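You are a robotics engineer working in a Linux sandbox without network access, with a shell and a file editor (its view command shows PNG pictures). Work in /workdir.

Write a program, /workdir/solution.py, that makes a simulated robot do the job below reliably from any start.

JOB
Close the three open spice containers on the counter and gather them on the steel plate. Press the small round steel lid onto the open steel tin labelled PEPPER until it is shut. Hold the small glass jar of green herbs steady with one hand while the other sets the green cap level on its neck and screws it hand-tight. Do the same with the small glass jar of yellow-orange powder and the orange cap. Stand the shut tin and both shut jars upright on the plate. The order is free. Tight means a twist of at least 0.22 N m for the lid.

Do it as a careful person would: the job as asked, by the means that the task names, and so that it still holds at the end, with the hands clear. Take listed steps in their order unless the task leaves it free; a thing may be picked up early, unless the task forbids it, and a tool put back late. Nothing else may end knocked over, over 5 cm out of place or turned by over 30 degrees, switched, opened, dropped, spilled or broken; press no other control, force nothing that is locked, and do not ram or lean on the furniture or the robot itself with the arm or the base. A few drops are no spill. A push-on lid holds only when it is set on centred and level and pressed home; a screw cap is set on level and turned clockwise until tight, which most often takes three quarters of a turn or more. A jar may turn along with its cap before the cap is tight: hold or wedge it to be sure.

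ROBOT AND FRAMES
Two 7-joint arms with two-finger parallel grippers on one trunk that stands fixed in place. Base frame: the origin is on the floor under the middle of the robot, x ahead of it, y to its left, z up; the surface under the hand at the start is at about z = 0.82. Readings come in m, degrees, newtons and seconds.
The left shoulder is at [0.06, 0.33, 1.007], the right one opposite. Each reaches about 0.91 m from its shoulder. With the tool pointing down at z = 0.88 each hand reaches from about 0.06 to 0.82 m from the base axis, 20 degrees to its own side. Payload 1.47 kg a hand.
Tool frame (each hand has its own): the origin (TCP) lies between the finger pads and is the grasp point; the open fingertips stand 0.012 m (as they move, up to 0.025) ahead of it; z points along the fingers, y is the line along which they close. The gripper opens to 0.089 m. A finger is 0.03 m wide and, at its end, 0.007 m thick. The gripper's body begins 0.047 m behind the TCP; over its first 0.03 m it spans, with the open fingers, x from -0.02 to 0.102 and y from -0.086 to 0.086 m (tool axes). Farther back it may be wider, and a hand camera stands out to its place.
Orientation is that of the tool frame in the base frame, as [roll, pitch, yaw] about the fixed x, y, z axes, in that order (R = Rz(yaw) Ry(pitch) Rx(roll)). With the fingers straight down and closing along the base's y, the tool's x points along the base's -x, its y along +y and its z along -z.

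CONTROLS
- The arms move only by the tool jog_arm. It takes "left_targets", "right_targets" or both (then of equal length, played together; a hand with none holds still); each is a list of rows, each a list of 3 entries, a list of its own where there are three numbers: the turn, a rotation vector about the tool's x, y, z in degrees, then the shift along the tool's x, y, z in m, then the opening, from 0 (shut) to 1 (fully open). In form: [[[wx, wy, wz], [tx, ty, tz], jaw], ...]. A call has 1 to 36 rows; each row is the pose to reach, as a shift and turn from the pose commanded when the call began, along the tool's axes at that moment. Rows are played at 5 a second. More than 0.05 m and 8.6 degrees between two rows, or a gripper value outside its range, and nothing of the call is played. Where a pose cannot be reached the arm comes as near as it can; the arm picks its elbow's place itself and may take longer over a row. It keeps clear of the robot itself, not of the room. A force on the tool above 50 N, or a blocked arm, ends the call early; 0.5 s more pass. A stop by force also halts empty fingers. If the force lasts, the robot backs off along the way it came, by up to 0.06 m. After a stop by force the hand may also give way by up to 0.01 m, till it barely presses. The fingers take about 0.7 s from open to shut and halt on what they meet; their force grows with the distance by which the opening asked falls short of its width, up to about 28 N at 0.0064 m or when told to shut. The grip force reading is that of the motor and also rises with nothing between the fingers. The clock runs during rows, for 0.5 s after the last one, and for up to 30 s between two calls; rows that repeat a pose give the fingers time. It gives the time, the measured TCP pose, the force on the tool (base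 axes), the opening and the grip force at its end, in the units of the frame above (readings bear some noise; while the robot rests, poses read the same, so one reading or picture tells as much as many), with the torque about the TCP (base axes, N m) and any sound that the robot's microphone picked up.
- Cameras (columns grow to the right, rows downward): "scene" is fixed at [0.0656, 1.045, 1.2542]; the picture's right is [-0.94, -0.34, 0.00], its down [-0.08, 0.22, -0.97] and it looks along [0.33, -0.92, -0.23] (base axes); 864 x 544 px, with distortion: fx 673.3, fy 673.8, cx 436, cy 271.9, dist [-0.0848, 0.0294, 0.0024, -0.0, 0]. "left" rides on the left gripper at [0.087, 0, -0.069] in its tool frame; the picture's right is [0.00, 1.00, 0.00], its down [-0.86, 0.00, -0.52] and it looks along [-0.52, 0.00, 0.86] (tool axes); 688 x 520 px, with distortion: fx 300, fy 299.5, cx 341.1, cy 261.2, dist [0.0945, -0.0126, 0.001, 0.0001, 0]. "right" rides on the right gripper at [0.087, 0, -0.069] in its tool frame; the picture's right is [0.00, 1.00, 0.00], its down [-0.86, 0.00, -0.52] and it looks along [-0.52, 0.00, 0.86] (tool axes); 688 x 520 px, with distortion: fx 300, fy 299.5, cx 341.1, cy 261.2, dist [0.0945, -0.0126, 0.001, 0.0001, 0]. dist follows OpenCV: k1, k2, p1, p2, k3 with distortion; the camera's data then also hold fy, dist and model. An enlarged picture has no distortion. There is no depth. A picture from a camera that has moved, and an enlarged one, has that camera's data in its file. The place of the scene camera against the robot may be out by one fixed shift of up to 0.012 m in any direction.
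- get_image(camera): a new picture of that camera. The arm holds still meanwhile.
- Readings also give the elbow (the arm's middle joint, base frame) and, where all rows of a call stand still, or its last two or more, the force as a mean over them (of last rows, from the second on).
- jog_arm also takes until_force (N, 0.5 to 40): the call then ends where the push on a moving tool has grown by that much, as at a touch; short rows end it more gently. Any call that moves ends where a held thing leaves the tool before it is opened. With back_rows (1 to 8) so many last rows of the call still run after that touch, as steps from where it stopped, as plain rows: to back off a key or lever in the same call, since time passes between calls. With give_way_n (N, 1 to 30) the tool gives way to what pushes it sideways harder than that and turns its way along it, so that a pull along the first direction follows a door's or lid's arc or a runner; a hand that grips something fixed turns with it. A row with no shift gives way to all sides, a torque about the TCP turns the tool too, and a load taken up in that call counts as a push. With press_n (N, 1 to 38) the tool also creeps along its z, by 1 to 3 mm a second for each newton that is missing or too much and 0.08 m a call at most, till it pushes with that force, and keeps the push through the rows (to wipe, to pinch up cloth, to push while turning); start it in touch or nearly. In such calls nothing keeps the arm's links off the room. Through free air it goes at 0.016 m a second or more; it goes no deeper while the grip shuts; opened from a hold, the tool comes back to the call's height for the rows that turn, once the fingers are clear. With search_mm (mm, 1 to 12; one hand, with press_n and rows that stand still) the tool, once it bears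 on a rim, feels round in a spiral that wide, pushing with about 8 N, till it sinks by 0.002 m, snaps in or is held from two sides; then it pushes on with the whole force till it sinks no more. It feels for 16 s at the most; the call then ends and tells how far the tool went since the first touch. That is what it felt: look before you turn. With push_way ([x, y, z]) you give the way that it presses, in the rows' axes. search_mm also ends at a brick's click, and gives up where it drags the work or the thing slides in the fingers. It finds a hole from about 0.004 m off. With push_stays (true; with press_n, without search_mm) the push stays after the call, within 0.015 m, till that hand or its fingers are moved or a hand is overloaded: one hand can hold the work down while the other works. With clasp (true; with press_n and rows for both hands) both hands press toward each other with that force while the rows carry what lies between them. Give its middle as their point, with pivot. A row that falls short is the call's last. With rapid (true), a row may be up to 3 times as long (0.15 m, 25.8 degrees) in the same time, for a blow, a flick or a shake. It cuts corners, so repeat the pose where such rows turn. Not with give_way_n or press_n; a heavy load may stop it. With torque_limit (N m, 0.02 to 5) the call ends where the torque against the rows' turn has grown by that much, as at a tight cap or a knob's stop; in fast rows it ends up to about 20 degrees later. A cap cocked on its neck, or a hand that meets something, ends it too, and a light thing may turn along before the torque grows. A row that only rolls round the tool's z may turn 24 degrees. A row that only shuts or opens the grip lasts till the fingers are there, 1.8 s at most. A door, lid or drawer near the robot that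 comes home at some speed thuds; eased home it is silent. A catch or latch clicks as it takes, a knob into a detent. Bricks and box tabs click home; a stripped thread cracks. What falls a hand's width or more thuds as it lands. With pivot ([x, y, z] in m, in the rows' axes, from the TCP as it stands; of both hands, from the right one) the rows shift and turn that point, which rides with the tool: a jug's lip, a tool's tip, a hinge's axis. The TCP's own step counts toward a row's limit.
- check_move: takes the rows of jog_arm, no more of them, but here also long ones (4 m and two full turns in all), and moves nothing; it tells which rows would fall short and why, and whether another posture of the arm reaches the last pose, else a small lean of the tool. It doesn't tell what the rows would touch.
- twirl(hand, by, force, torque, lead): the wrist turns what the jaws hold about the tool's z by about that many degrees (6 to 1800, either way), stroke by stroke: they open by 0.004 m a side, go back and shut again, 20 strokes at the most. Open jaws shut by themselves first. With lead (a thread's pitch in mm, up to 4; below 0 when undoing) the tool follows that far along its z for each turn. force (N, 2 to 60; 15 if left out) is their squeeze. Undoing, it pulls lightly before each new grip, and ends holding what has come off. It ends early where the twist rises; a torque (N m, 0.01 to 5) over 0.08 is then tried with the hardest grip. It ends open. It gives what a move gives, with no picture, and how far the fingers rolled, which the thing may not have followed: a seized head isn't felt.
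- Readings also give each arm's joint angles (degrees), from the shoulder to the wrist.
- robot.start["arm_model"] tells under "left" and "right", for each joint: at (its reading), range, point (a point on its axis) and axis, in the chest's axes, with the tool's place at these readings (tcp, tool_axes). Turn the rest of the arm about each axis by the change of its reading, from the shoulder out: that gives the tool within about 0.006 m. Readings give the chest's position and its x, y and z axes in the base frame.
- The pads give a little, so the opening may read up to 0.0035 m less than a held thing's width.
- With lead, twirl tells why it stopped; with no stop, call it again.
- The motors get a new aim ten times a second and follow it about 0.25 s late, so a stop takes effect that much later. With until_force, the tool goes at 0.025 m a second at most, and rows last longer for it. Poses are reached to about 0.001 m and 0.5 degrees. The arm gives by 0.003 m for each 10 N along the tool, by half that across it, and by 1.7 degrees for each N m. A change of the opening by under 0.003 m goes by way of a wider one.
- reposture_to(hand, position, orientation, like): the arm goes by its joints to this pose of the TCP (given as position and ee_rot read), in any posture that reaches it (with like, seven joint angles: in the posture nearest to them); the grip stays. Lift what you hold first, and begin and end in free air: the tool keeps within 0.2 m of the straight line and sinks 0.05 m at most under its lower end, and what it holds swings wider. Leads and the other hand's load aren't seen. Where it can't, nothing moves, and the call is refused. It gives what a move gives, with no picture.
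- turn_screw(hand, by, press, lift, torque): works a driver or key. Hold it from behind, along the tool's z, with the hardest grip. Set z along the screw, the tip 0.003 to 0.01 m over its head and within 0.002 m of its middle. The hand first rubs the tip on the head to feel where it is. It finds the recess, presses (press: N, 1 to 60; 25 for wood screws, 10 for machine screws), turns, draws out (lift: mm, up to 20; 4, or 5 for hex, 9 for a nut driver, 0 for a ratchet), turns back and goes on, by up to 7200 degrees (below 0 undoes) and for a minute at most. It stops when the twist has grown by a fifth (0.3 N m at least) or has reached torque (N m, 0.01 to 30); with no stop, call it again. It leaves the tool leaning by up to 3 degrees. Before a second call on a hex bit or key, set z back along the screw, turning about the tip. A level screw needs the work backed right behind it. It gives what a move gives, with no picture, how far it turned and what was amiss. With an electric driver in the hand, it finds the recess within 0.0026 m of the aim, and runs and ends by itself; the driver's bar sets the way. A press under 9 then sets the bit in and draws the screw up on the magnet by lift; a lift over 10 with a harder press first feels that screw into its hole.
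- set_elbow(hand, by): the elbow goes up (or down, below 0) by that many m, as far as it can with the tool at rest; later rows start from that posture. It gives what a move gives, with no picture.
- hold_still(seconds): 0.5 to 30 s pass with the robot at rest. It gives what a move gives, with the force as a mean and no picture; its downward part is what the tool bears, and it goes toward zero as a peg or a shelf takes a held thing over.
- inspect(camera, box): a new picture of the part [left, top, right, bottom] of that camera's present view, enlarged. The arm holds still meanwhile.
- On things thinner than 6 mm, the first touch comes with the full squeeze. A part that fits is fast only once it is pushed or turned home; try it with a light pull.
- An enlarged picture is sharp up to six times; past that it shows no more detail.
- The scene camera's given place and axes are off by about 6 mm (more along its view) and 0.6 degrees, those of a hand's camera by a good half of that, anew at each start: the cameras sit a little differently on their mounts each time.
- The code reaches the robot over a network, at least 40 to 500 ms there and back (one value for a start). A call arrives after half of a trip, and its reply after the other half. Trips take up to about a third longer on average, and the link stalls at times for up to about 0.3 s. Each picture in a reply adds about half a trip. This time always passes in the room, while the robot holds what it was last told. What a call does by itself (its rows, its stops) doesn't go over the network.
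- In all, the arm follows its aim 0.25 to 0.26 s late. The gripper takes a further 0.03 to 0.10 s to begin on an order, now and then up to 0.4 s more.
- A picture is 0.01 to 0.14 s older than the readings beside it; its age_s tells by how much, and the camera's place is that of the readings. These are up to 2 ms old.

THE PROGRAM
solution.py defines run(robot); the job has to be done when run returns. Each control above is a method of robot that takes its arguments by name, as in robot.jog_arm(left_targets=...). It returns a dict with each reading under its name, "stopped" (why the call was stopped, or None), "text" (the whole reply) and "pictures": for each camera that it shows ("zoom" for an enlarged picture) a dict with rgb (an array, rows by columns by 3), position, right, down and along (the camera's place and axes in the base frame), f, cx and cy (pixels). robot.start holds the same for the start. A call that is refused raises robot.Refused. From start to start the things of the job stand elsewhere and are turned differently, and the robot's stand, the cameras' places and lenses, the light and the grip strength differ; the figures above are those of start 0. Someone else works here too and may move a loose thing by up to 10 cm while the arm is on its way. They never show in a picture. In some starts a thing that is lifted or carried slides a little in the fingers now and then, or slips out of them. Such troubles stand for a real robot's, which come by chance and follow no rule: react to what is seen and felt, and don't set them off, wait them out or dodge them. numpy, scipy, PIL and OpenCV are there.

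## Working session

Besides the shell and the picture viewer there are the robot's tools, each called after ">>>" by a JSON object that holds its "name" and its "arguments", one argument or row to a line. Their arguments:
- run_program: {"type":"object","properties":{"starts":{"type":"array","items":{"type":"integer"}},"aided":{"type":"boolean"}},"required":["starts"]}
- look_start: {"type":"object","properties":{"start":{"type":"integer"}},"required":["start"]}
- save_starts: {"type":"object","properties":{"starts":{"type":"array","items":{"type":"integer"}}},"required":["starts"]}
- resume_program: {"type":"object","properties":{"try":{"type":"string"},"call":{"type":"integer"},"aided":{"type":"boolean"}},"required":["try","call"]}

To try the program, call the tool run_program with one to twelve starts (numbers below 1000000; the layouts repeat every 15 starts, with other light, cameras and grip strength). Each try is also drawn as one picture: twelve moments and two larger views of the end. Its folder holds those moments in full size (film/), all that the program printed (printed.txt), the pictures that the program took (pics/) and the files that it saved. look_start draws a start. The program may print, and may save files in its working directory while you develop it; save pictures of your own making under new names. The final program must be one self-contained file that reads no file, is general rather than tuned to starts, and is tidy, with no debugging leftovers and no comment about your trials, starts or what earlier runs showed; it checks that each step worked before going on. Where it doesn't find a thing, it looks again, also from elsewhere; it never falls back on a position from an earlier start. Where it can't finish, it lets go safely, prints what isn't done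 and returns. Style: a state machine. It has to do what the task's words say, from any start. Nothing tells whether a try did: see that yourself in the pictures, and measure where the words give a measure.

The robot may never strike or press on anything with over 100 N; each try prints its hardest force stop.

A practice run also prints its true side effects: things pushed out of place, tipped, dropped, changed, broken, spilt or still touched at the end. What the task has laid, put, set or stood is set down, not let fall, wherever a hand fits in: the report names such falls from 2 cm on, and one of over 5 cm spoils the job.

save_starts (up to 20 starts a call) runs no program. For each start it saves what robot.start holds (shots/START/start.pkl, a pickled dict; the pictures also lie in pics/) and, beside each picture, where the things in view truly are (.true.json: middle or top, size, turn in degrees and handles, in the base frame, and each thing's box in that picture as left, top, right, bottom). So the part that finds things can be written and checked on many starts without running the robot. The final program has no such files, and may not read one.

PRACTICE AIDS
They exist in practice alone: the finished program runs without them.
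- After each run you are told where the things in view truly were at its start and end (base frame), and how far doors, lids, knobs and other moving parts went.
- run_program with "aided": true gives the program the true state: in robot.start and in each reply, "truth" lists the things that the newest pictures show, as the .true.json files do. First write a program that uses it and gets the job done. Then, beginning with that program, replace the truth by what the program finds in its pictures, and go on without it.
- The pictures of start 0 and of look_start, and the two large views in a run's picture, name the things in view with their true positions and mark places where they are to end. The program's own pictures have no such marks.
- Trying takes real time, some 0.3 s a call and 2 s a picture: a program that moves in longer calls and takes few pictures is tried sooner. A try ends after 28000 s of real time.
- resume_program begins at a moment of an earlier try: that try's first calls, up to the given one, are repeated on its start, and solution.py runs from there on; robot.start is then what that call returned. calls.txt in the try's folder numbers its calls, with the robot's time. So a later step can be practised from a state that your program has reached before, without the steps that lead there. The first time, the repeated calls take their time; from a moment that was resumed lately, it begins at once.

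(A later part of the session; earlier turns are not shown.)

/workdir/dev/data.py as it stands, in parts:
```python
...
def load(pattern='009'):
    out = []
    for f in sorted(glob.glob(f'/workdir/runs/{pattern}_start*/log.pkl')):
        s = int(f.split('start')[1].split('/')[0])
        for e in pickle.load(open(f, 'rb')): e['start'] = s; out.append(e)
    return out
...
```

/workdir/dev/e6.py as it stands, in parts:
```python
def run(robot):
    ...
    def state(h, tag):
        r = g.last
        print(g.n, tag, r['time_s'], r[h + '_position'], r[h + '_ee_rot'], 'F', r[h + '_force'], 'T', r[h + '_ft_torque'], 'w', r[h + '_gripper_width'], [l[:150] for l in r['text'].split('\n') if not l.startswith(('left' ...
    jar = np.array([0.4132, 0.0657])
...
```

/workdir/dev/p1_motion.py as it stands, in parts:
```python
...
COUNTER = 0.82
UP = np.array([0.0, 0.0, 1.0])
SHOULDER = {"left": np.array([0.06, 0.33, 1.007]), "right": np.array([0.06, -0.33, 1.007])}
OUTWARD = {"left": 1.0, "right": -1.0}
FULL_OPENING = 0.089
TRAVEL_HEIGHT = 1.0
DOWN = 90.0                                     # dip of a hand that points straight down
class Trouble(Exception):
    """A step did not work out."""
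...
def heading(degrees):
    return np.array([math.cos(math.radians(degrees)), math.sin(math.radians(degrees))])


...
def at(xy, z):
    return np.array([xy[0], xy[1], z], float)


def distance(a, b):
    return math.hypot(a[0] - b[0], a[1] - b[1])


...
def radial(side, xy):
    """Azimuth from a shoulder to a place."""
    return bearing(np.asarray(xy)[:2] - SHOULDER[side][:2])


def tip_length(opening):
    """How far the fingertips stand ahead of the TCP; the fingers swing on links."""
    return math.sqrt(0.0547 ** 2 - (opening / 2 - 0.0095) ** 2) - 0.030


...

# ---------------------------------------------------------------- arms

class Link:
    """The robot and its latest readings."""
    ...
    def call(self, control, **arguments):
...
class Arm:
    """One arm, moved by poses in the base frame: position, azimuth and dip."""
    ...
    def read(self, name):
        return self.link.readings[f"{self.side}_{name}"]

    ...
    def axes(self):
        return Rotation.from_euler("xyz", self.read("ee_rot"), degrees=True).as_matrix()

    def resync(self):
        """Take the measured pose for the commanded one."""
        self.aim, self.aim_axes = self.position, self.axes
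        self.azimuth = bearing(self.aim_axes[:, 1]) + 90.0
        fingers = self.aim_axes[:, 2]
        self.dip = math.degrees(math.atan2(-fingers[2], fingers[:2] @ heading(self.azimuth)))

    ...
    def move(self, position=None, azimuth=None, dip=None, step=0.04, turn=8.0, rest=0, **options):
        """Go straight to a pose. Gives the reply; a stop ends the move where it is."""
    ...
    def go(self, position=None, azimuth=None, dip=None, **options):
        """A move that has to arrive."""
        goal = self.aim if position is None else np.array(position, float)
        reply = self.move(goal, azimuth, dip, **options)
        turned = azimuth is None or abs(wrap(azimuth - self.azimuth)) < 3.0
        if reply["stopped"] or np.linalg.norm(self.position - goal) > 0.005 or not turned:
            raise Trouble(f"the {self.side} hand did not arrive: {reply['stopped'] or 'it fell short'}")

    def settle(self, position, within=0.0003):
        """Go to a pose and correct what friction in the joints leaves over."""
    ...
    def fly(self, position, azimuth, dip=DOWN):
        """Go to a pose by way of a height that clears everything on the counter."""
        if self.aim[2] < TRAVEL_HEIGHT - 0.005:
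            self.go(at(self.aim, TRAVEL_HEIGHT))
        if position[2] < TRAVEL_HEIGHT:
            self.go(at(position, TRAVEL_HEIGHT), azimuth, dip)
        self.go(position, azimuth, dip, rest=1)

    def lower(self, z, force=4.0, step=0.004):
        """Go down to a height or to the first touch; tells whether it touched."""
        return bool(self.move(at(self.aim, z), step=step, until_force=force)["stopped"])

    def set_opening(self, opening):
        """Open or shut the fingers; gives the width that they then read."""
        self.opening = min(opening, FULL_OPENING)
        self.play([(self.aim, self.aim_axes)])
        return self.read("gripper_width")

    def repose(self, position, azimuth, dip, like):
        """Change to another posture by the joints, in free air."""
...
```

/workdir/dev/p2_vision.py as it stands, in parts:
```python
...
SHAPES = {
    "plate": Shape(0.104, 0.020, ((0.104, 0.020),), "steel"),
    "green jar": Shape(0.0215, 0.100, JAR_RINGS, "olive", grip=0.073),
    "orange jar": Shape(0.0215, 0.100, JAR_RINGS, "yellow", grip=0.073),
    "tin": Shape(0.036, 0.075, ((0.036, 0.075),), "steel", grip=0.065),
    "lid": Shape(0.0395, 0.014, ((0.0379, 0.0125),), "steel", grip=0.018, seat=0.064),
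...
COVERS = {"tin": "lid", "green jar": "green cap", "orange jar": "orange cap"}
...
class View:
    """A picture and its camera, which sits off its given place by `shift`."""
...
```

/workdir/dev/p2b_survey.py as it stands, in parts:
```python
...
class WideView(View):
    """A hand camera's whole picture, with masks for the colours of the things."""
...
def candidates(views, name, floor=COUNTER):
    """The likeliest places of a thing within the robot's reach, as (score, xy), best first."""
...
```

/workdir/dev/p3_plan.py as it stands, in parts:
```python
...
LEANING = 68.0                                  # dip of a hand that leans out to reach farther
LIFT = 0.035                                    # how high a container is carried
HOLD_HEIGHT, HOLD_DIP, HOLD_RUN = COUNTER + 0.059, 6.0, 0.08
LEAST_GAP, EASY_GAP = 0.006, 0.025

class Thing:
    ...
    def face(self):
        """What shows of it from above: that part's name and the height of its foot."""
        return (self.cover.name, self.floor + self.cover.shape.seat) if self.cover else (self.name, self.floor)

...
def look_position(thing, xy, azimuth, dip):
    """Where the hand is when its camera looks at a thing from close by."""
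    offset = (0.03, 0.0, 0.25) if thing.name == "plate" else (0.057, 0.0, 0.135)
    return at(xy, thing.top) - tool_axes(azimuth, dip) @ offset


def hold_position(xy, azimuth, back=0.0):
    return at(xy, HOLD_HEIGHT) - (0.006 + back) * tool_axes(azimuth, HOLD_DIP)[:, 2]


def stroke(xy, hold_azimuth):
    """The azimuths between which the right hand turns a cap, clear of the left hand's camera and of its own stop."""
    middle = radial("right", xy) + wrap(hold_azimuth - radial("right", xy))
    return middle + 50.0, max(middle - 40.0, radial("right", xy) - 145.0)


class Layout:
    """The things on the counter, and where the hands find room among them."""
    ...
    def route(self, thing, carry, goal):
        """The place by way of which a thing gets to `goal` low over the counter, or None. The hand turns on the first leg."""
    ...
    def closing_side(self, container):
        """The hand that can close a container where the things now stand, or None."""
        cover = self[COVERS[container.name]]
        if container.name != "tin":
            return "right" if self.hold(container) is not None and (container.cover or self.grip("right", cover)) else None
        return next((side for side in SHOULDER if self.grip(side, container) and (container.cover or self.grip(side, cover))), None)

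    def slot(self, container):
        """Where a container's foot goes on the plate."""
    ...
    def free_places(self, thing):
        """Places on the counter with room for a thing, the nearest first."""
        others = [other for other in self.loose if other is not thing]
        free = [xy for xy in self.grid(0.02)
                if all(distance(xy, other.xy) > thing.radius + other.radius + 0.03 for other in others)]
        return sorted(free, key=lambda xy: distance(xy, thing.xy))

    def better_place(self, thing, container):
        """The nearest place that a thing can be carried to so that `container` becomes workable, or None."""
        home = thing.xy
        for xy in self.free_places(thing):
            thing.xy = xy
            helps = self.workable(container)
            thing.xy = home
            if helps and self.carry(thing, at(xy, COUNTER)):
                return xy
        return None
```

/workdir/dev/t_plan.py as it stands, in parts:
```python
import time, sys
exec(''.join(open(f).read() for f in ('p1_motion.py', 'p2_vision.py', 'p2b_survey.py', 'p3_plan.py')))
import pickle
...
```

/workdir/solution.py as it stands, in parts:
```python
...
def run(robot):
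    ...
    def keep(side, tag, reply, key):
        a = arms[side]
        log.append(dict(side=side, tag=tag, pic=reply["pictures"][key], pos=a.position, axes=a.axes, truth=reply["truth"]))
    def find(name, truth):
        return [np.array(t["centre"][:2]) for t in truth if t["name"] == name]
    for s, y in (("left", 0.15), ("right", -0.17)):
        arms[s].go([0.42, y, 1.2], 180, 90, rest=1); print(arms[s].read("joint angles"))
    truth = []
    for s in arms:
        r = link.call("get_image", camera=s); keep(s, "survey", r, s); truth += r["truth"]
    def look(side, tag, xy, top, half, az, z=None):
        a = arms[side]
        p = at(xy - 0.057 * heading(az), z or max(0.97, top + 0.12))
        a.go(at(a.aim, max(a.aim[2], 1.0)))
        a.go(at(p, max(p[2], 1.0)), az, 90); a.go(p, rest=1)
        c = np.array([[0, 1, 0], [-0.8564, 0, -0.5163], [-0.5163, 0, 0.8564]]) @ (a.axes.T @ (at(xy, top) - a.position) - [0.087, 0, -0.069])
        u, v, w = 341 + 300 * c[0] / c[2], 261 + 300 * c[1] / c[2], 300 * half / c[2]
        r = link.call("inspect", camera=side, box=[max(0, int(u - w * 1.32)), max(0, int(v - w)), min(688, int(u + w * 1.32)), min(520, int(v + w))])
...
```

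```bash
cd /workdir/dev && python - <<'E'
s = open('p3_plan.py').read()
s = s.replace('''        home = thing.xy
        for xy in self.free_places(thing):
            thing.xy = xy
            helps = self.workable(container)
            thing.xy = home
            if helps and self.carry(thing, at(xy, COUNTER)):
                return xy
        return None
''', '''        def helps(xy):
            home, thing.xy = thing.xy, xy
            workable = self.workable(container)
            thing.xy = home
            return workable

        return next((xy for xy in self.free_places(thing)
                     if all(helps(xy + 0.01 * heading(angle)) for angle in (0, 90, 180, 270)) and self.carry(thing, at(xy, COUNTER))), None)
''')
s = s.replace("LEAST_GAP, EASY_GAP = 0.006, 0.025", "LEAST_GAP, EASY_GAP = 0.006, 0.02")
open('p3_plan.py', 'w').write(s)
E
cat > p4_job.py <<'E'


# ---------------------------------------------------------------- the job

VANTAGES = ((0.46, 0.19, 1.20, 0.0), (0.46, 0.38, 1.18, -10.0), (0.54, 0.13, 1.12, -15.0), (0.36, 0.15, 1.22, 20.0))
PARKING = (0.36, 0.50, 1.15, 15.0)              # x, y, z and azimuth of the left hand; the right one mirrors them
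SURVEY_DIP = 65.0
CAMERA = np.array([0.087, 0.0, -0.069])
CAMERA_AXES = np.array([[0.0, 1.0, 0.0], [-0.8564, 0.0, -0.5163], [-0.5163, 0.0, 0.8564]]).T
THREAD_PITCH = 0.004
TIGHT, TIGHT_ENOUGH = 0.33, 0.25                # twist aimed for, and the least that will do where the grip slips first
MOST_TROUBLES = 14


class State(Enum):
    SURVEY = auto()
    CALIBRATE = auto()
    CHOOSE = auto()
    MAKE_ROOM = auto()
    FETCH = auto()
    HOLD = auto()
    SEAT = auto()
    PRESS = auto()
    SCREW = auto()
    GATHER = auto()
    REVIEW = auto()
    RECOVER = auto()
    DONE = auto()


class Job:
    """The state machine. Each state is the method of its name, which gives the next state or raises Trouble."""

    def __init__(self, robot):
        self.link = Link(robot)
        self.arms = {side: Arm(self.link, side) for side in SHOULDER}
        self.layout = Layout()
        self.containers = [self.layout[name] for name in COVERS]
        self.first_views = [WideView(robot.start["pictures"][side]) for side in SHOULDER]
        self.container = None                   # the one being worked on
        self.worker = None                      # the arm that closes it
        self.hold_azimuth = None                # set while the left arm is in its level posture
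        self.troubles = 0

    def run(self):
        state = State.SURVEY
        while state is not State.DONE:
            try:
                state = getattr(self, state.name.lower())()
            except Trouble as trouble:
                print(f"{state.name}: {trouble}")
                self.troubles += 1
                state = State.RECOVER if self.troubles <= MOST_TROUBLES + 2 else State.DONE
        self.report()

    def report(self):
        for container in self.containers:
            if not container.shut:
                print(f"Not done: the {container.name} is not shut.")
            if container.floor == COUNTER:
                print(f"Not done: the {container.name} is not on the plate.")

    # ------------------------------------------------------------ states

    def survey(self):
        """Find every thing in wide views, from more places if one doesn't show."""
        views, self.first_views = self.first_views, []
        for vantage in VANTAGES:
            for arm in self.arms.values():
                self.stand_by(arm, vantage, SURVEY_DIP)
            views += [self.wide_view(arm) for arm in self.arms.values()]
            missing = self.identify(views)
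            if not missing:
                break
        else:
            raise Trouble(f"cannot see the {' or the '.join(missing)}")
        if self.layout.area is None:
            self.layout.area = ConvexHull([thing.xy for thing in self.layout.loose]).equations
        return State.CALIBRATE

    def calibrate(self):
        """Learn how each hand's camera sits, from two looks at one thing with the hand turned in between."""
        for side, arm in self.arms.items():
            if arm.mount is not None:
                continue
            thing = min((self.layout[name] for name in COVERS.values() if self.layout[name] in self.layout.loose),
                        key=lambda cover: distance(cover.xy, SHOULDER[side]))
            self.make_way(arm)
            shots = []
            for roll in (60.0, -60.0):
                self.locate(arm, thing, radial(side, thing.xy) + roll)
                shots.append((self.close_picture(arm, thing), arm.axes, thing.xy))
            mount = np.zeros(3)
            for _ in range(2):
                (first, first_rise, _), (second, second_rise, _) = (
                    fit_standing(View(picture, axes @ mount), thing.shape, at(xy, thing.floor)) for picture, axes, xy in shots)
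                mount[:2] += np.linalg.solve((shots[0][1] - shots[1][1])[:2, :2], second - first)
                mount[2] += (first_rise + second_rise) / 2
            if np.abs(mount[:2]).max() > 0.011:
                raise Trouble(f"the {thing.name} moved between two looks")
            arm.mount = mount
        return State.CHOOSE

    def choose(self):
        pending = [container for container in self.containers if container.floor == COUNTER]
        if not pending:
            return State.REVIEW
        self.container = container = pending[0]
        if not self.layout.workable(container):
            return State.MAKE_ROOM
        if container.shut:
            return State.GATHER
        self.worker = self.arms[self.layout.closing_side(container)]
        self.make_way(self.worker)
        if not container.cover:
            return State.FETCH
        return State.PRESS if container.name == "tin" else State.HOLD

    def make_room(self):
        """Move the container, or else a thing near it, to where the work on it becomes possible."""
        movable = [thing for thing in self.layout.loose if thing.name != "plate" and thing.floor == COUNTER]
        for thing in sorted(movable, key=lambda thing: distance(thing.xy, self.container.xy)):
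            place = self.layout.better_place(thing, self.container)
            if place is not None:
                self.shift(thing, lambda: at(place, COUNTER))
                return State.CHOOSE
        self.containers.append(self.containers.pop(self.containers.index(self.container)))
        raise Trouble(f"there is no room to work on the {self.container.name}")

    def fetch(self):
        """Pick up the container's lid or cap."""
        cover = self.layout[COVERS[self.container.name]]
        self.locate(self.worker, self.container, self.grip_azimuth(self.worker, self.container))
        self.locate(self.worker, cover, self.grip_azimuth(self.worker, cover))
        if not self.layout.workable(self.container):
            return State.CHOOSE
        self.pick(self.worker, cover, self.grip_azimuth(self.worker, cover))
        return State.SEAT if self.container.name == "tin" else State.HOLD

    def hold(self):
        """Take hold of the jar from the side with the left hand, while the right one watches from above."""
        jar, holder, worker = self.container, self.arms["left"], self.worker
        azimuth = self.layout.hold(jar)
        if azimuth is None:
            raise Trouble(f"there is no room to hold the {jar.name}")
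        first, _ = stroke(jar.xy, azimuth)
        worker.fly(at(jar.xy + 0.17 * heading(azimuth), TRAVEL_HEIGHT), first)
        ready, aimed_at = hold_position(jar.xy, azimuth, HOLD_RUN), jar.xy
        self.hold_azimuth = azimuth
        holder.set_opening(FULL_OPENING)
        holder.repose(ready + 0.12 * UP, azimuth, HOLD_DIP, level_posture(jar.xy))
        holder.go(ready, step=0.02, until_force=6.0)
        self.locate(worker, jar, first)
        if distance(jar.xy, aimed_at) > 0.012:
            raise Trouble(f"the {jar.name} has been moved")
        holder.go(hold_position(jar.xy, azimuth), step=0.02, until_force=4.0)
        if abs(holder.set_opening(0.0) - 2 * jar.shape.radius) > 0.004:
            raise Trouble(f"the left hand has no hold of the {jar.name}")
        self.locate(worker, jar, first)
        if not jar.cover:
            return State.SEAT
        worker.set_opening(jar.opening)
        self.reach_down(worker, at(jar.xy, jar.face[1] + jar.cover.shape.grip + 0.003))
        return State.SCREW

    def seat(self):
        """Set the lid or cap level on its container, feeling for the fit if it lands on the rim."""
        container, arm, cover = self.container, self.worker, self.worker.load
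        if container.name == "tin":
            self.locate(arm, container, self.grip_azimuth(arm, container))
        self.check_load(arm)
        seated = at(container.xy, container.floor + cover.shape.seat) - arm.aim_axes @ arm.load_foot
        arm.go(at(seated, arm.aim[2]))
        arm.go(seated + 0.03 * UP, step=0.02)
        arm.settle(seated + 0.02 * UP)
        touched = arm.lower(seated[2] - 0.004, force=2.5, step=0.002)
        if touched and arm.position[2] > seated[2] + 0.008:
            arm.move(press_n=10.0, search_mm=4.0, rest=3)
        if not touched or not seated[2] - 0.004 < arm.position[2] < seated[2] + 0.007:
            raise Trouble(f"the {cover.name} did not go onto the {container.name}")
        container.cover, container.xy, arm.load = cover, (arm.position + arm.axes @ arm.load_foot)[:2], None
        if container.name != "tin":
            return State.SCREW
        arm.set_opening(FULL_OPENING)
        return State.PRESS

    def press(self):
        """Press the lid home with the fingertips."""
        tin, arm = self.container, self.worker
        self.locate(arm, tin, self.grip_azimuth(arm, tin))
        arm.set_opening(0.027)
        home = tin.top + tip_length(0.027)
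        arm.go(at(tin.xy, arm.aim[2]))
        arm.go(at(tin.xy, home + 0.015))
        if not arm.lower(home - 0.004, step=0.002):
            raise Trouble("the fingertips did not meet the lid")
        for force in (20.0, 30.0):
            snapped = "snap" in arm.move(press_n=force, rest=6)["text"]
            if snapped:
                break
        tin.shut = snapped or arm.position[2] < home + 0.001
        arm.go(at(arm.aim, TRAVEL_HEIGHT))
        if not tin.shut:
            raise Trouble("the lid did not go home")
        return State.CHOOSE

    def screw(self):
        """Turn the cap clockwise, stroke by stroke, until both wrists feel it tight."""
        jar, arm = self.container, self.worker
        first, last = stroke(jar.xy, self.hold_azimuth)
        position, turned, twists = at(jar.xy, arm.aim[2]), 0.0, [0.0]
        while not jar.shut:
            arm.set_opening(jar.opening)
            arm.go(position, first, rest=1)
            idle = self.twist()
            if abs(arm.set_opening(0.0) - 2 * jar.cover.shape.radius) > 0.004:
                raise Trouble(f"the right hand has no hold of the {jar.cover.name}")
            azimuth = first
            while not jar.shut and (azimuth > last or (twists[-1] > 0.1 and azimuth > last - 10.0)):
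                step = 4.0 if twists[-1] > 0.08 else min(12.0, max(azimuth - last, 4.0))
                azimuth, turned = azimuth - step, turned + step
                position[2] = max(position[2] - THREAD_PITCH * step / 360.0, jar.face[1] + jar.cover.shape.grip)
                arm.move(position, azimuth, turn=12.0, rest=2)
                twists.append(self.twist() - idle)
                jar.shut = min(twists[-2:]) > TIGHT or (len(twists) > 6 and np.median(twists[-6:]) > TIGHT_ENOUGH < min(twists[-2:]))
            if turned > 720.0:
                raise Trouble(f"the {jar.cover.name} does not get tight")
        arm.set_opening(jar.opening)
        self.withdraw()
        return State.CHOOSE

    def gather(self):
        """Stand the shut container on the plate."""
        plate, arm = self.layout["plate"], self.arms["left"]
        self.make_way(arm)
        self.locate(arm, plate, radial("left", plate.xy), LEANING)
        self.shift(self.container, lambda: self.layout.slot(self.container))
        return State.SURVEY

    def review(self):
        """Look at the plate and at each container on it."""
        plate, arm = self.layout["plate"], self.arms["left"]
        self.make_way(arm)
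        for thing in (plate, *self.containers):
            self.locate(arm, thing, radial("left", thing.xy), LEANING)
        for container in self.containers:
            if distance(container.xy, plate.xy) + container.shape.radius > 0.088:
                container.floor = COUNTER
                raise Trouble(f"the {container.name} is not on the plate's floor")
        self.stand_by(arm, PARKING)
        return State.DONE

    def recover(self):
        """Put down what is carried, let go, get the hands clear, and begin again from what can be seen."""
        for arm in self.arms.values():
            arm.resync()
            if arm.load and arm.read("gripper_width") < 2 * arm.load.radius - 0.008:
                arm.load = None
        self.withdraw()
        for arm in self.arms.values():
            if arm.load:
                self.put_aside(arm)
        for arm in self.arms.values():
            self.stand_by(arm, PARKING)
        return State.SURVEY if self.troubles <= MOST_TROUBLES else State.DONE

    # ------------------------------------------------------------ looking

    def shift_of(self, arm):
        return 0.0 if arm.mount is None else arm.axes @ arm.mount

    def wide_view(self, arm):
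        return WideView(self.link.call("get_image", camera=arm.side)["pictures"][arm.side], self.shift_of(arm))

    def identify(self, views):
        """Update the places of the things from wide views; gives the names of those that don't show."""
        found, missing = [], []
        for thing in self.layout.loose:
            if thing.floor != COUNTER:
                found.append(thing)
                continue
            options = [(score - 0.12 * sum(distance(xy, miss) < 0.02 for miss in thing.misses), xy)
                       for score, xy in candidates(views, *thing.face)
                       if all(distance(xy, other.xy) > thing.radius + other.radius - 0.005 for other in found)]
            score, xy = max(options, key=lambda option: option[0], default=(0.0, None))
            if score > 0.36:
                thing.xy = xy
                found.append(thing)
            else:
                missing.append(thing.name)
        return missing

    def zoom(self, arm, point, half):
        """An enlarged picture of what lies within about `half` of a point."""
        local = CAMERA_AXES.T @ (arm.axes.T @ (point - arm.position) - CAMERA)
        middle = np.array([343.0, 260.0]) + 300.0 * local[:2] / local[2]
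        span = 300.0 * half / local[2] * np.array([1.32, 1.0])
        box = np.clip([middle - span, middle + span], 0, (688, 520)).astype(int)
        return self.link.call("inspect", camera=arm.side, box=box.ravel().tolist())["pictures"]["zoom"]

    def close_picture(self, arm, thing):
        return self.zoom(arm, at(thing.xy, thing.top), 1.2 * thing.radius + 0.02)

    def locate(self, arm, thing, azimuth, dip=DOWN):
        """Measure a thing's place from close by."""
        name, foot = thing.face
        for _ in range(3):
            arm.fly(look_position(thing, thing.xy, azimuth, dip), azimuth, dip)
            view = View(self.close_picture(arm, thing), self.shift_of(arm))
            xy, rise, shown = fit_standing(view, SHAPES[name], at(thing.xy, foot))
            if shown < 0.45 or abs(rise) > 0.025:
                break
            off, thing.xy = distance(xy, thing.xy), xy
            if off < 0.012:
                return
        thing.misses.append(thing.xy)
        raise Trouble(f"the {thing.name} is not where it was seen")

    def check_load(self, arm):
        if abs(arm.read("gripper_width") - 2 * arm.load.radius) > 0.005:
            raise Trouble(f"the {arm.load.name} is not in the fingers")

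    def twist(self):
        """The twist between the two hands about the vertical."""
        return (self.arms["right"].read("ft_torque")[2] - self.arms["left"].read("ft_torque")[2]) / 2

    # ------------------------------------------------------------ handling

    def stand_by(self, arm, pose, dip=DOWN):
        """Bring an empty hand to a pose high over its own side, in the arm's usual posture."""
        x, y, z, azimuth = np.array(pose) * (1.0, OUTWARD[arm.side], 1.0, OUTWARD[arm.side])
        if np.linalg.norm(arm.aim - (x, y, z)) > 0.01:
            if arm.aim[2] < TRAVEL_HEIGHT + 0.04:
                arm.move(at(arm.aim, TRAVEL_HEIGHT + 0.05))
            arm.opening = FULL_OPENING
            arm.repose(np.array([x, y, z]), azimuth, dip, upright_posture(arm.side, (x, y)))
            arm.set_opening(FULL_OPENING)

    def make_way(self, arm):
        self.stand_by(self.arms["left" if arm.side == "right" else "right"], PARKING)

    def withdraw(self):
        """Open the hands that carry nothing and take them up, the level one backward first."""
        for arm in reversed(self.arms.values()):
            level = arm.dip < 45.0
            if not arm.load:
                arm.set_opening(FULL_OPENING if level else max(arm.opening, arm.read("gripper_width") + 0.016))
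            if level:
                arm.move(arm.aim - HOLD_RUN * arm.aim_axes[:, 2], step=0.02)
                arm.move(at(arm.aim, TRAVEL_HEIGHT + 0.05))
                self.stand_by(arm, PARKING)
            elif arm.aim[2] < TRAVEL_HEIGHT and not (arm.load and arm.load.name in COVERS):
                arm.move(at(arm.aim, TRAVEL_HEIGHT + 0.03), step=0.03)
            if not level and self.hold_azimuth is not None:
                arm.move(at(arm.aim[:2] + 0.12 * heading(self.hold_azimuth), TRAVEL_HEIGHT + 0.05))
        self.hold_azimuth = None

    def grip_azimuth(self, arm, thing):
        grip = self.layout.grip(arm.side, thing)
        if not grip:
            raise Trouble(f"there is no room for the hand at the {thing.name}")
        return grip[1]

    def reach_down(self, arm, position):
        """Take the open hand over a place and down to it; a touch on the way is trouble."""
        arm.go(at(position, arm.aim[2]))
        if arm.aim[2] > COUNTER + 0.14:
            arm.go(at(position, COUNTER + 0.14))
        arm.go(position, step=0.005, until_force=4.0)

    def pick(self, arm, thing, azimuth, dip=DOWN):
        """Grip a thing from above."""
        arm.set_opening(thing.opening)
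        self.locate(arm, thing, azimuth, dip)
        foot = at(thing.xy, thing.floor)
        self.reach_down(arm, foot + thing.shape.grip * UP)
        if abs(arm.set_opening(0.0) - 2 * thing.radius) > 0.004:
            raise Trouble(f"the {thing.name} is not between the fingers")
        arm.load, arm.load_foot = thing, arm.axes.T @ (foot - arm.position)
        arm.load_foot[1] = 0.0
        arm.go(arm.aim + LIFT * UP, step=0.01)
        self.check_load(arm)

    def shift(self, thing, goal):
        """Carry a thing low over the counter and set it down. `goal` gives the place for its foot."""
        carry = self.layout.carry(thing, goal())
        if not carry:
            raise Trouble(f"neither hand can carry the {thing.name}")
        arm = self.arms[carry.side]
        self.make_way(arm)
        self.pick(arm, thing, carry.first, carry.dip)
        foot = goal()
        by_way_of = self.layout.route(thing, carry, foot)
        if by_way_of is None:
            arm.fly(at(foot, TRAVEL_HEIGHT + 0.02), carry.last, carry.dip)
        else:
            height = foot[2] + thing.shape.grip + LIFT
            arm.go(at(by_way_of, height), carry.last, step=0.02)
            arm.go(at(foot, height), step=0.02)
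        self.set_down(arm, foot)

    def set_down(self, arm, foot):
        """Lower what a hand carries until it stands, and let go of it."""
        thing = arm.load
        self.check_load(arm)
        position = foot - arm.aim_axes @ arm.load_foot
        arm.go(at(position, arm.aim[2]), step=0.02)
        if arm.aim[2] > position[2] + 0.03:
            arm.go(position + 0.025 * UP, step=0.005, until_force=4.0)
        if not arm.lower(position[2] - 0.008, force=3.0, step=0.003):
            raise Trouble(f"the {thing.name} found no footing")
        thing.xy, thing.floor, arm.load = (arm.position + arm.axes @ arm.load_foot)[:2], foot[2], None
        arm.set_opening(thing.opening)
        arm.go(at(arm.aim, TRAVEL_HEIGHT), step=0.03)

    def put_aside(self, arm):
        """Set what a hand carries down on a free part of the counter."""
        thing = arm.load
        for xy in [thing.xy, *self.layout.free_places(thing)]:
            grip = self.layout.grip(arm.side, thing, at(xy, COUNTER), round(arm.dip))
            if grip:
                arm.fly(at(xy, TRAVEL_HEIGHT), grip[1], arm.dip)
                self.set_down(arm, at(xy, COUNTER))
                return


def run(robot):
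    Job(robot).run()
E
python - <<'E'
s = open('/workdir/dev/p1_motion.py').read()
s = s.replace('''# ---------------------------------------------------------------- arms
''', '''def upright_posture(side, xy):
    """Rough joint angles, elbow up, of an arm whose hand points down."""
    return [-OUTWARD[side] * radial(side, xy), -22.0, 0.0, 110.0, 0.0, 80.0, 0.0]


def level_posture(xy):
    """Rough joint angles, elbow up, of the left arm when its hand lies level and points to the right."""
    stretch = distance(xy, SHOULDER["left"]) - 0.55
    return [-radial("left", xy) - 22.0, 18.0 + 120.0 * stretch, 0.0, 128.0 - 200.0 * stretch, 110.0, 72.0, -155.0]


# ---------------------------------------------------------------- arms
''')
open('/workdir/dev/p1_motion.py', 'w').write(s)
E
cat > hooks.py <<'E'


# ================================================================ DEV HOOKS
import pickle as _pickle, time as _time, traceback as _tb
_LOG = []; _TRUTH = [None]
_NAMES = {'lid': 'pepper tin lid', 'tin': 'pepper tin', 'plate': 'steel dinner plate', 'cap': 'lid', 'jar': 'spice jar'}
def _true(name, near):
    T = [t for t in (_TRUTH[0] or []) if t['name'] == _NAMES[name.split()[-1]]]
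    return min(T, key=lambda t: np.linalg.norm(np.array(t['centre'])[:len(near)] - near)) if T else None
_call = Link.call
_N = [0]; _F = open('trace.txt', 'w')
def _p(*a): print(*a, file=_F, flush=True)
def _call2(self, control, **kw):
    r = _call(self, control, **kw); _N[0] += 1
    if r.get('truth'): _TRUTH[0] = r['truth']
    extra = [l[:200] for l in r['text'].split('\n') if l.startswith(('heard', 'the left tool went', 'the right tool went'))]
    if r.get('stopped') or extra:
        s = 'left' if 'left_targets' in kw or kw.get('hand') == 'left' else 'right'
        _p('     call', _N[0], control, s, r.get(s + '_position'), 'F', r.get(s + '_force'), 'w', r.get(s + '_gripper_width'), (r.get('stopped') or '')[:160], extra)
    for k, pic in r.get('pictures', {}).items():
        _LOG.append(dict(n=_N[0], key=k, side=kw.get('camera'), pic=pic, truth=r.get('truth'), tag=_TAG[0], readings={k: v for k, v in self.readings.items() if k not in ('pictures', 'arm_model', 'truth', 'text')}))
    return r
Link.call = _call2
_TAG = ['']
def _wrap_state(name):
    f = getattr(Job, name)
    def g(self):
        _p(f'{name.upper()} call {_N[0]} t {self.link.readings["time_s"]}', self.container.name if self.container else '')
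        _TAG[0] = name
        try: return f(self)
        except Trouble as e:
            _p('  TROUBLE', e, 'call', _N[0], {s: (a.read('position'), a.read('joint angles')) for s, a in self.arms.items()}); raise
    setattr(Job, name, g)
for _s in State:
    if _s is not State.DONE: _wrap_state(_s.name.lower())
_fit = fit_standing; _LAST = [None]
def fit_standing(*a, **k):
    _LAST[0] = _fit(*a, **k); return _LAST[0]
_locate = Job.locate
def _locate2(self, arm, thing, azimuth, dip=DOWN):
    _TAG[0] = 'locate ' + thing.name + ' / ' + thing.face[0]; before = thing.xy; _LAST[0] = None
    try: _locate(self, arm, thing, azimuth, dip)
    finally:
        if _LAST[0] is not None:
            xy, rise, shown = _LAST[0]; t = _true(thing.name, xy)
            _LOG[-1].update(guess=at(before, thing.face[1]), mount=arm.mount)
            _p(f'   locate call {_N[0]} {arm.side[0]} {thing.name}/{thing.face[0]} az {azimuth:.0f} dip {dip:.0f} xy {xy.round(4)} moved {distance(xy, before) * 1000:.1f} rise {rise * 1000:.1f} shown {shown:.2f}',
               t and f'ERR {((xy - t["centre"][:2]) * 1000).round(1)} z {t["centre"][2]} tilt {t.get("tilt")}')
Job.locate = _locate2
_check = Job.check_load
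def _check2(self, arm):
    _TAG[0] = 'held ' + arm.load.name
    self.zoom(arm, arm.position + arm.axes @ arm.load_foot + (arm.load.top - arm.load.floor) * 0.7 * UP, 1.2 * arm.load.radius + 0.025)
    _LOG[-1].update(load_foot=arm.load_foot.copy(), mount=arm.mount, face=arm.load.face[0])
    mid = arm.position + arm.axes @ arm.load_foot + arm.load.shape.height / 2 * UP; t = _true(arm.load.name, mid)
    _p(f'   load call {_N[0]} {arm.load.name} w {arm.read("gripper_width")}', t and f'slid {(arm.axes.T @ (t["centre"] - mid) * 1000).round(1)} tilt {t.get("tilt")}')
    _check(self, arm)
Job.check_load = _check2
_twist = Job.twist
def _twist2(self):
    v = _twist(self); a = self.arms['right']
    _F.write(f'[{a.azimuth:.0f} {v:.2f} {a.read("force")[2]:.0f}] '); return v
Job.twist = _twist2
_ident = Job.identify
def _ident2(self, views):
    m = _ident(self, views); _p('   identify', {t.name: None if t.xy is None else t.xy.round(3).tolist() for t in self.layout.loose}, m); return m
Job.identify = _ident2
def run(robot):
    job = Job(robot)
    try: job.run()
    except Exception: _p(_tb.format_exc()); print(_tb.format_exc()[-600:])
    _p('END t', job.link.readings['time_s'], 'calls', _N[0], 'troubles', job.troubles, {s: a.mount for s, a in job.arms.items()})
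    print('troubles', job.troubles)
    for e in _LOG: e['pic'] = {k: (cv2.imencode('.png', v)[1] if k == 'rgb' else v) for k, v in e['pic'].items()}
    _pickle.dump(_LOG, open('log.pkl', 'wb'))
E
cat > build.sh <<'E'
#!/bin/bash
cd /workdir/dev
cat p1_motion.py p2_vision.py p2b_survey.py p3_plan.py p4_job.py > core.py
if [ "$1" = final ]; then cp core.py ../solution.py; else cat core.py hooks.py > ../solution.py; fi
python -m py_compile ../solution.py && python -m pyflakes core.py 2>/dev/null; wc -l ../solution.py
E
chmod +x build.sh && ./build.sh && python t_plan.py | cut -c1-220 | grep -E "MOVE|HIGH|False"; df -h /workdir | tail -1
```

```text
1171 ../solution.py
2 True 0.3 t close 16 | l90 m14 +0.00 | g close 19 az -94 r -45 | l68 m2 +0.00 | MOVE orange jar [ 0.39 -0.5 ]->[ 0.4 -0.4] r90  | o close 15 az -95 r -30 | r90 m10 +0.00
5 True 0.3 t close 17 | l90 m15 +0.00 | g close 19 az -90 r -45 | l68 m1 +0.00 | MOVE orange jar [ 0.55 -0.38]->[ 0.54 -0.32] r90  | o close 16 az -84 r -30 | r90 m10 +0.00
8 True 0.5 t close 15 | l90 m14 +0.00 | g close 19 az -92 r -55 | l90 m13 +0.04 | MOVE orange jar [ 0.59 -0.33]->[ 0.54 -0.08] r90  | o close 11 az -76 r -35 | r90 m11 +0.00
11 True 0.4 t close 16 | l90 m14 +0.00 | g close 19 az -82 r -45 | l68 m1 +0.03 | MOVE orange jar [ 0.51 -0.39]->[ 0.52 -0.32] r90  | o close 15 az -90 r -35 | r90 m10 +0.00
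12 True 0.4 t close 14 | l90 m14 +0.00 | MOVE green jar [ 0.55 -0.14]->[ 0.54 -0.14] r90  | g close 19 az -74 r -30 | l68 m2 +0.00 | o close 15 az -99 r -45 | r90 m10 +0.00
/dev/vda        252G  1.9G   80G   3% /
```

>>> {"name": "run_program", "arguments": {
  "starts": [0,3],
  "aided": true
}}

```text
start 0: the program ran to its end; ended at 806 s after 514 calls; force stops 0; side effects: none; picture: runs/011_start0/film.png
truly, at the start (base frame, m): pepper tin middle [0.429, 0.116, 0.857], turned 174.0 degrees; steel dinner plate middle [0.692, 0.041, 0.83], turned -3.0 degrees; spice jar middle [0.434, -0.005, 0.87], turned 179.0 degrees; spice jar middle [0.443, -0.289, 0.87], turned -103.0 degrees; pepper tin lid middle [0.5, 0.27, 0.827], turned -90.0 degrees; lid middle [0.58, -0.17, 0.829], turned -90.0 degrees; lid middle [0.55, 0.03, 0.829], turned -90.0 degrees
truly, at the end (base frame, m): pepper tin middle [0.412, 0.134, 0.857], turned -170.0 degrees; steel dinner plate middle [0.692, 0.041, 0.83], turned -3.0 degrees; spice jar middle [0.434, -0.005, 0.87], turned 179.0 degrees; spice jar middle [0.443, -0.289, 0.87], turned -103.0 degrees; ginger root middle [0.51, -0.54, 0.834], turned -10.0 degrees; onion middle [0.58, -0.48, 0.859], turned -90.0 degrees; pepper tin lid middle [0.506, 0.281, 0.827], turned -81.0 degrees
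truly, parts that move: right burner knob turns from 0 (shut) to 180 (open) degrees: 0 at the start, 0 to 0 on the way, 0 at the end; lighter button slides from 0 (shut) to 14 (open) mm: -0 at the start, -0 to -0 on the way, -0 at the end; left burner knob turns from 0 (shut) to 180 (open) degrees: 0 at the start, 0 to 0 on the way, 0 at the end; right pot cupboard door turns from 0 (shut) to 108 (open) degrees: 0 at the start, 0 to 0 on the way, 0 at the end; left store cupboard door turns from 0 (shut) to 108 (open) degrees: 0 at the start, 0 to 0 on the way, 0 at the end
SEAT: the lid did not go onto the tin
SEAT: the left hand did not arrive: stopped in row 4 (left hand): the held thing left the tool; the commanded pose is now the measured one
SEAT: the lid did not go onto the tin
RECOVER: the left hand did not arrive: it fell short
SEAT: the lid did not go onto the tin
RECOVER: the left hand did not arrive: it fell short
SEAT: the lid did not go onto the tin
RECOVER: the left hand did not arrive: it fell short
SEAT: the lid did not go onto the tin
SEAT: the lid did not go onto the tin
SEAT: the lid did not go onto the tin
RECOVER: the left hand did not arrive: it fell short
SEAT: the lid did not go onto the tin
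RECOVER: the left hand did not arrive: it fell short
SEAT: the lid did not go onto the tin
RECOVER: the left hand did not arrive: it fell short
Not done: the tin is not shut.
Not done: the tin is not on the plate.
Not done: the green jar is not shut.
Not done: the green jar is not on the plate.
Not done: the orange jar is not shut.
Not done: the orange jar is not on the plate.
troubles 16

start 3: the program ran to its end; ended at 856 s after 488 calls; force stops 0; side effects: none; picture: runs/011_start3/film.png
truly, at the start (base frame, m): pepper tin middle [0.513, 0.161, 0.857], turned 25.0 degrees; steel dinner plate middle [0.69, 0.09, 0.83], turned -90.0 degrees; spice jar middle [0.591, -0.086, 0.87], turned 33.0 degrees; spice jar middle [0.549, -0.322, 0.87], turned -39.0 degrees; lid middle [0.58, -0.17, 0.829], turned -90.0 degrees; pepper tin lid middle [0.5, 0.27, 0.827], turned -90.0 degrees; lid middle [0.55, 0.03, 0.829], turned -90.0 degrees
truly, at the end (base frame, m): pepper tin middle [0.691, 0.124, 0.861], turned 27.0 degrees; steel dinner plate middle [0.69, 0.09, 0.83], turned -90.0 degrees; spice jar middle [0.728, 0.058, 0.874], turned 12.0 degrees; spice jar middle [0.659, 0.06, 0.874], turned -1.0 degrees; ginger root middle [0.51, -0.54, 0.834], turned -10.0 degrees
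truly, parts that move: right burner knob turns from 0 (shut) to 180 (open) degrees: 0 at the start, 0 to 0 on the way, 0 at the end; lighter button slides from 0 (shut) to 14 (open) mm: -0 at the start, -0 to -0 on the way, -0 at the end; left burner knob turns from 0 (shut) to 180 (open) degrees: 0 at the start, 0 to 0 on the way, 0 at the end; gas cock turns from 0 (shut) to 90 (open) degrees: 90 at the start, 90 to 90 on the way, 90 at the end; kitchen scale tare button slides from 0 (shut) to 2 (open) mm: -0 at the start, -0 to -0 on the way, -0 at the end
SEAT: the lid did not go onto the tin
SEAT: the lid did not go onto the tin
SEAT: the lid did not go onto the tin
PRESS: the left hand did not arrive: it fell short
troubles 4
```

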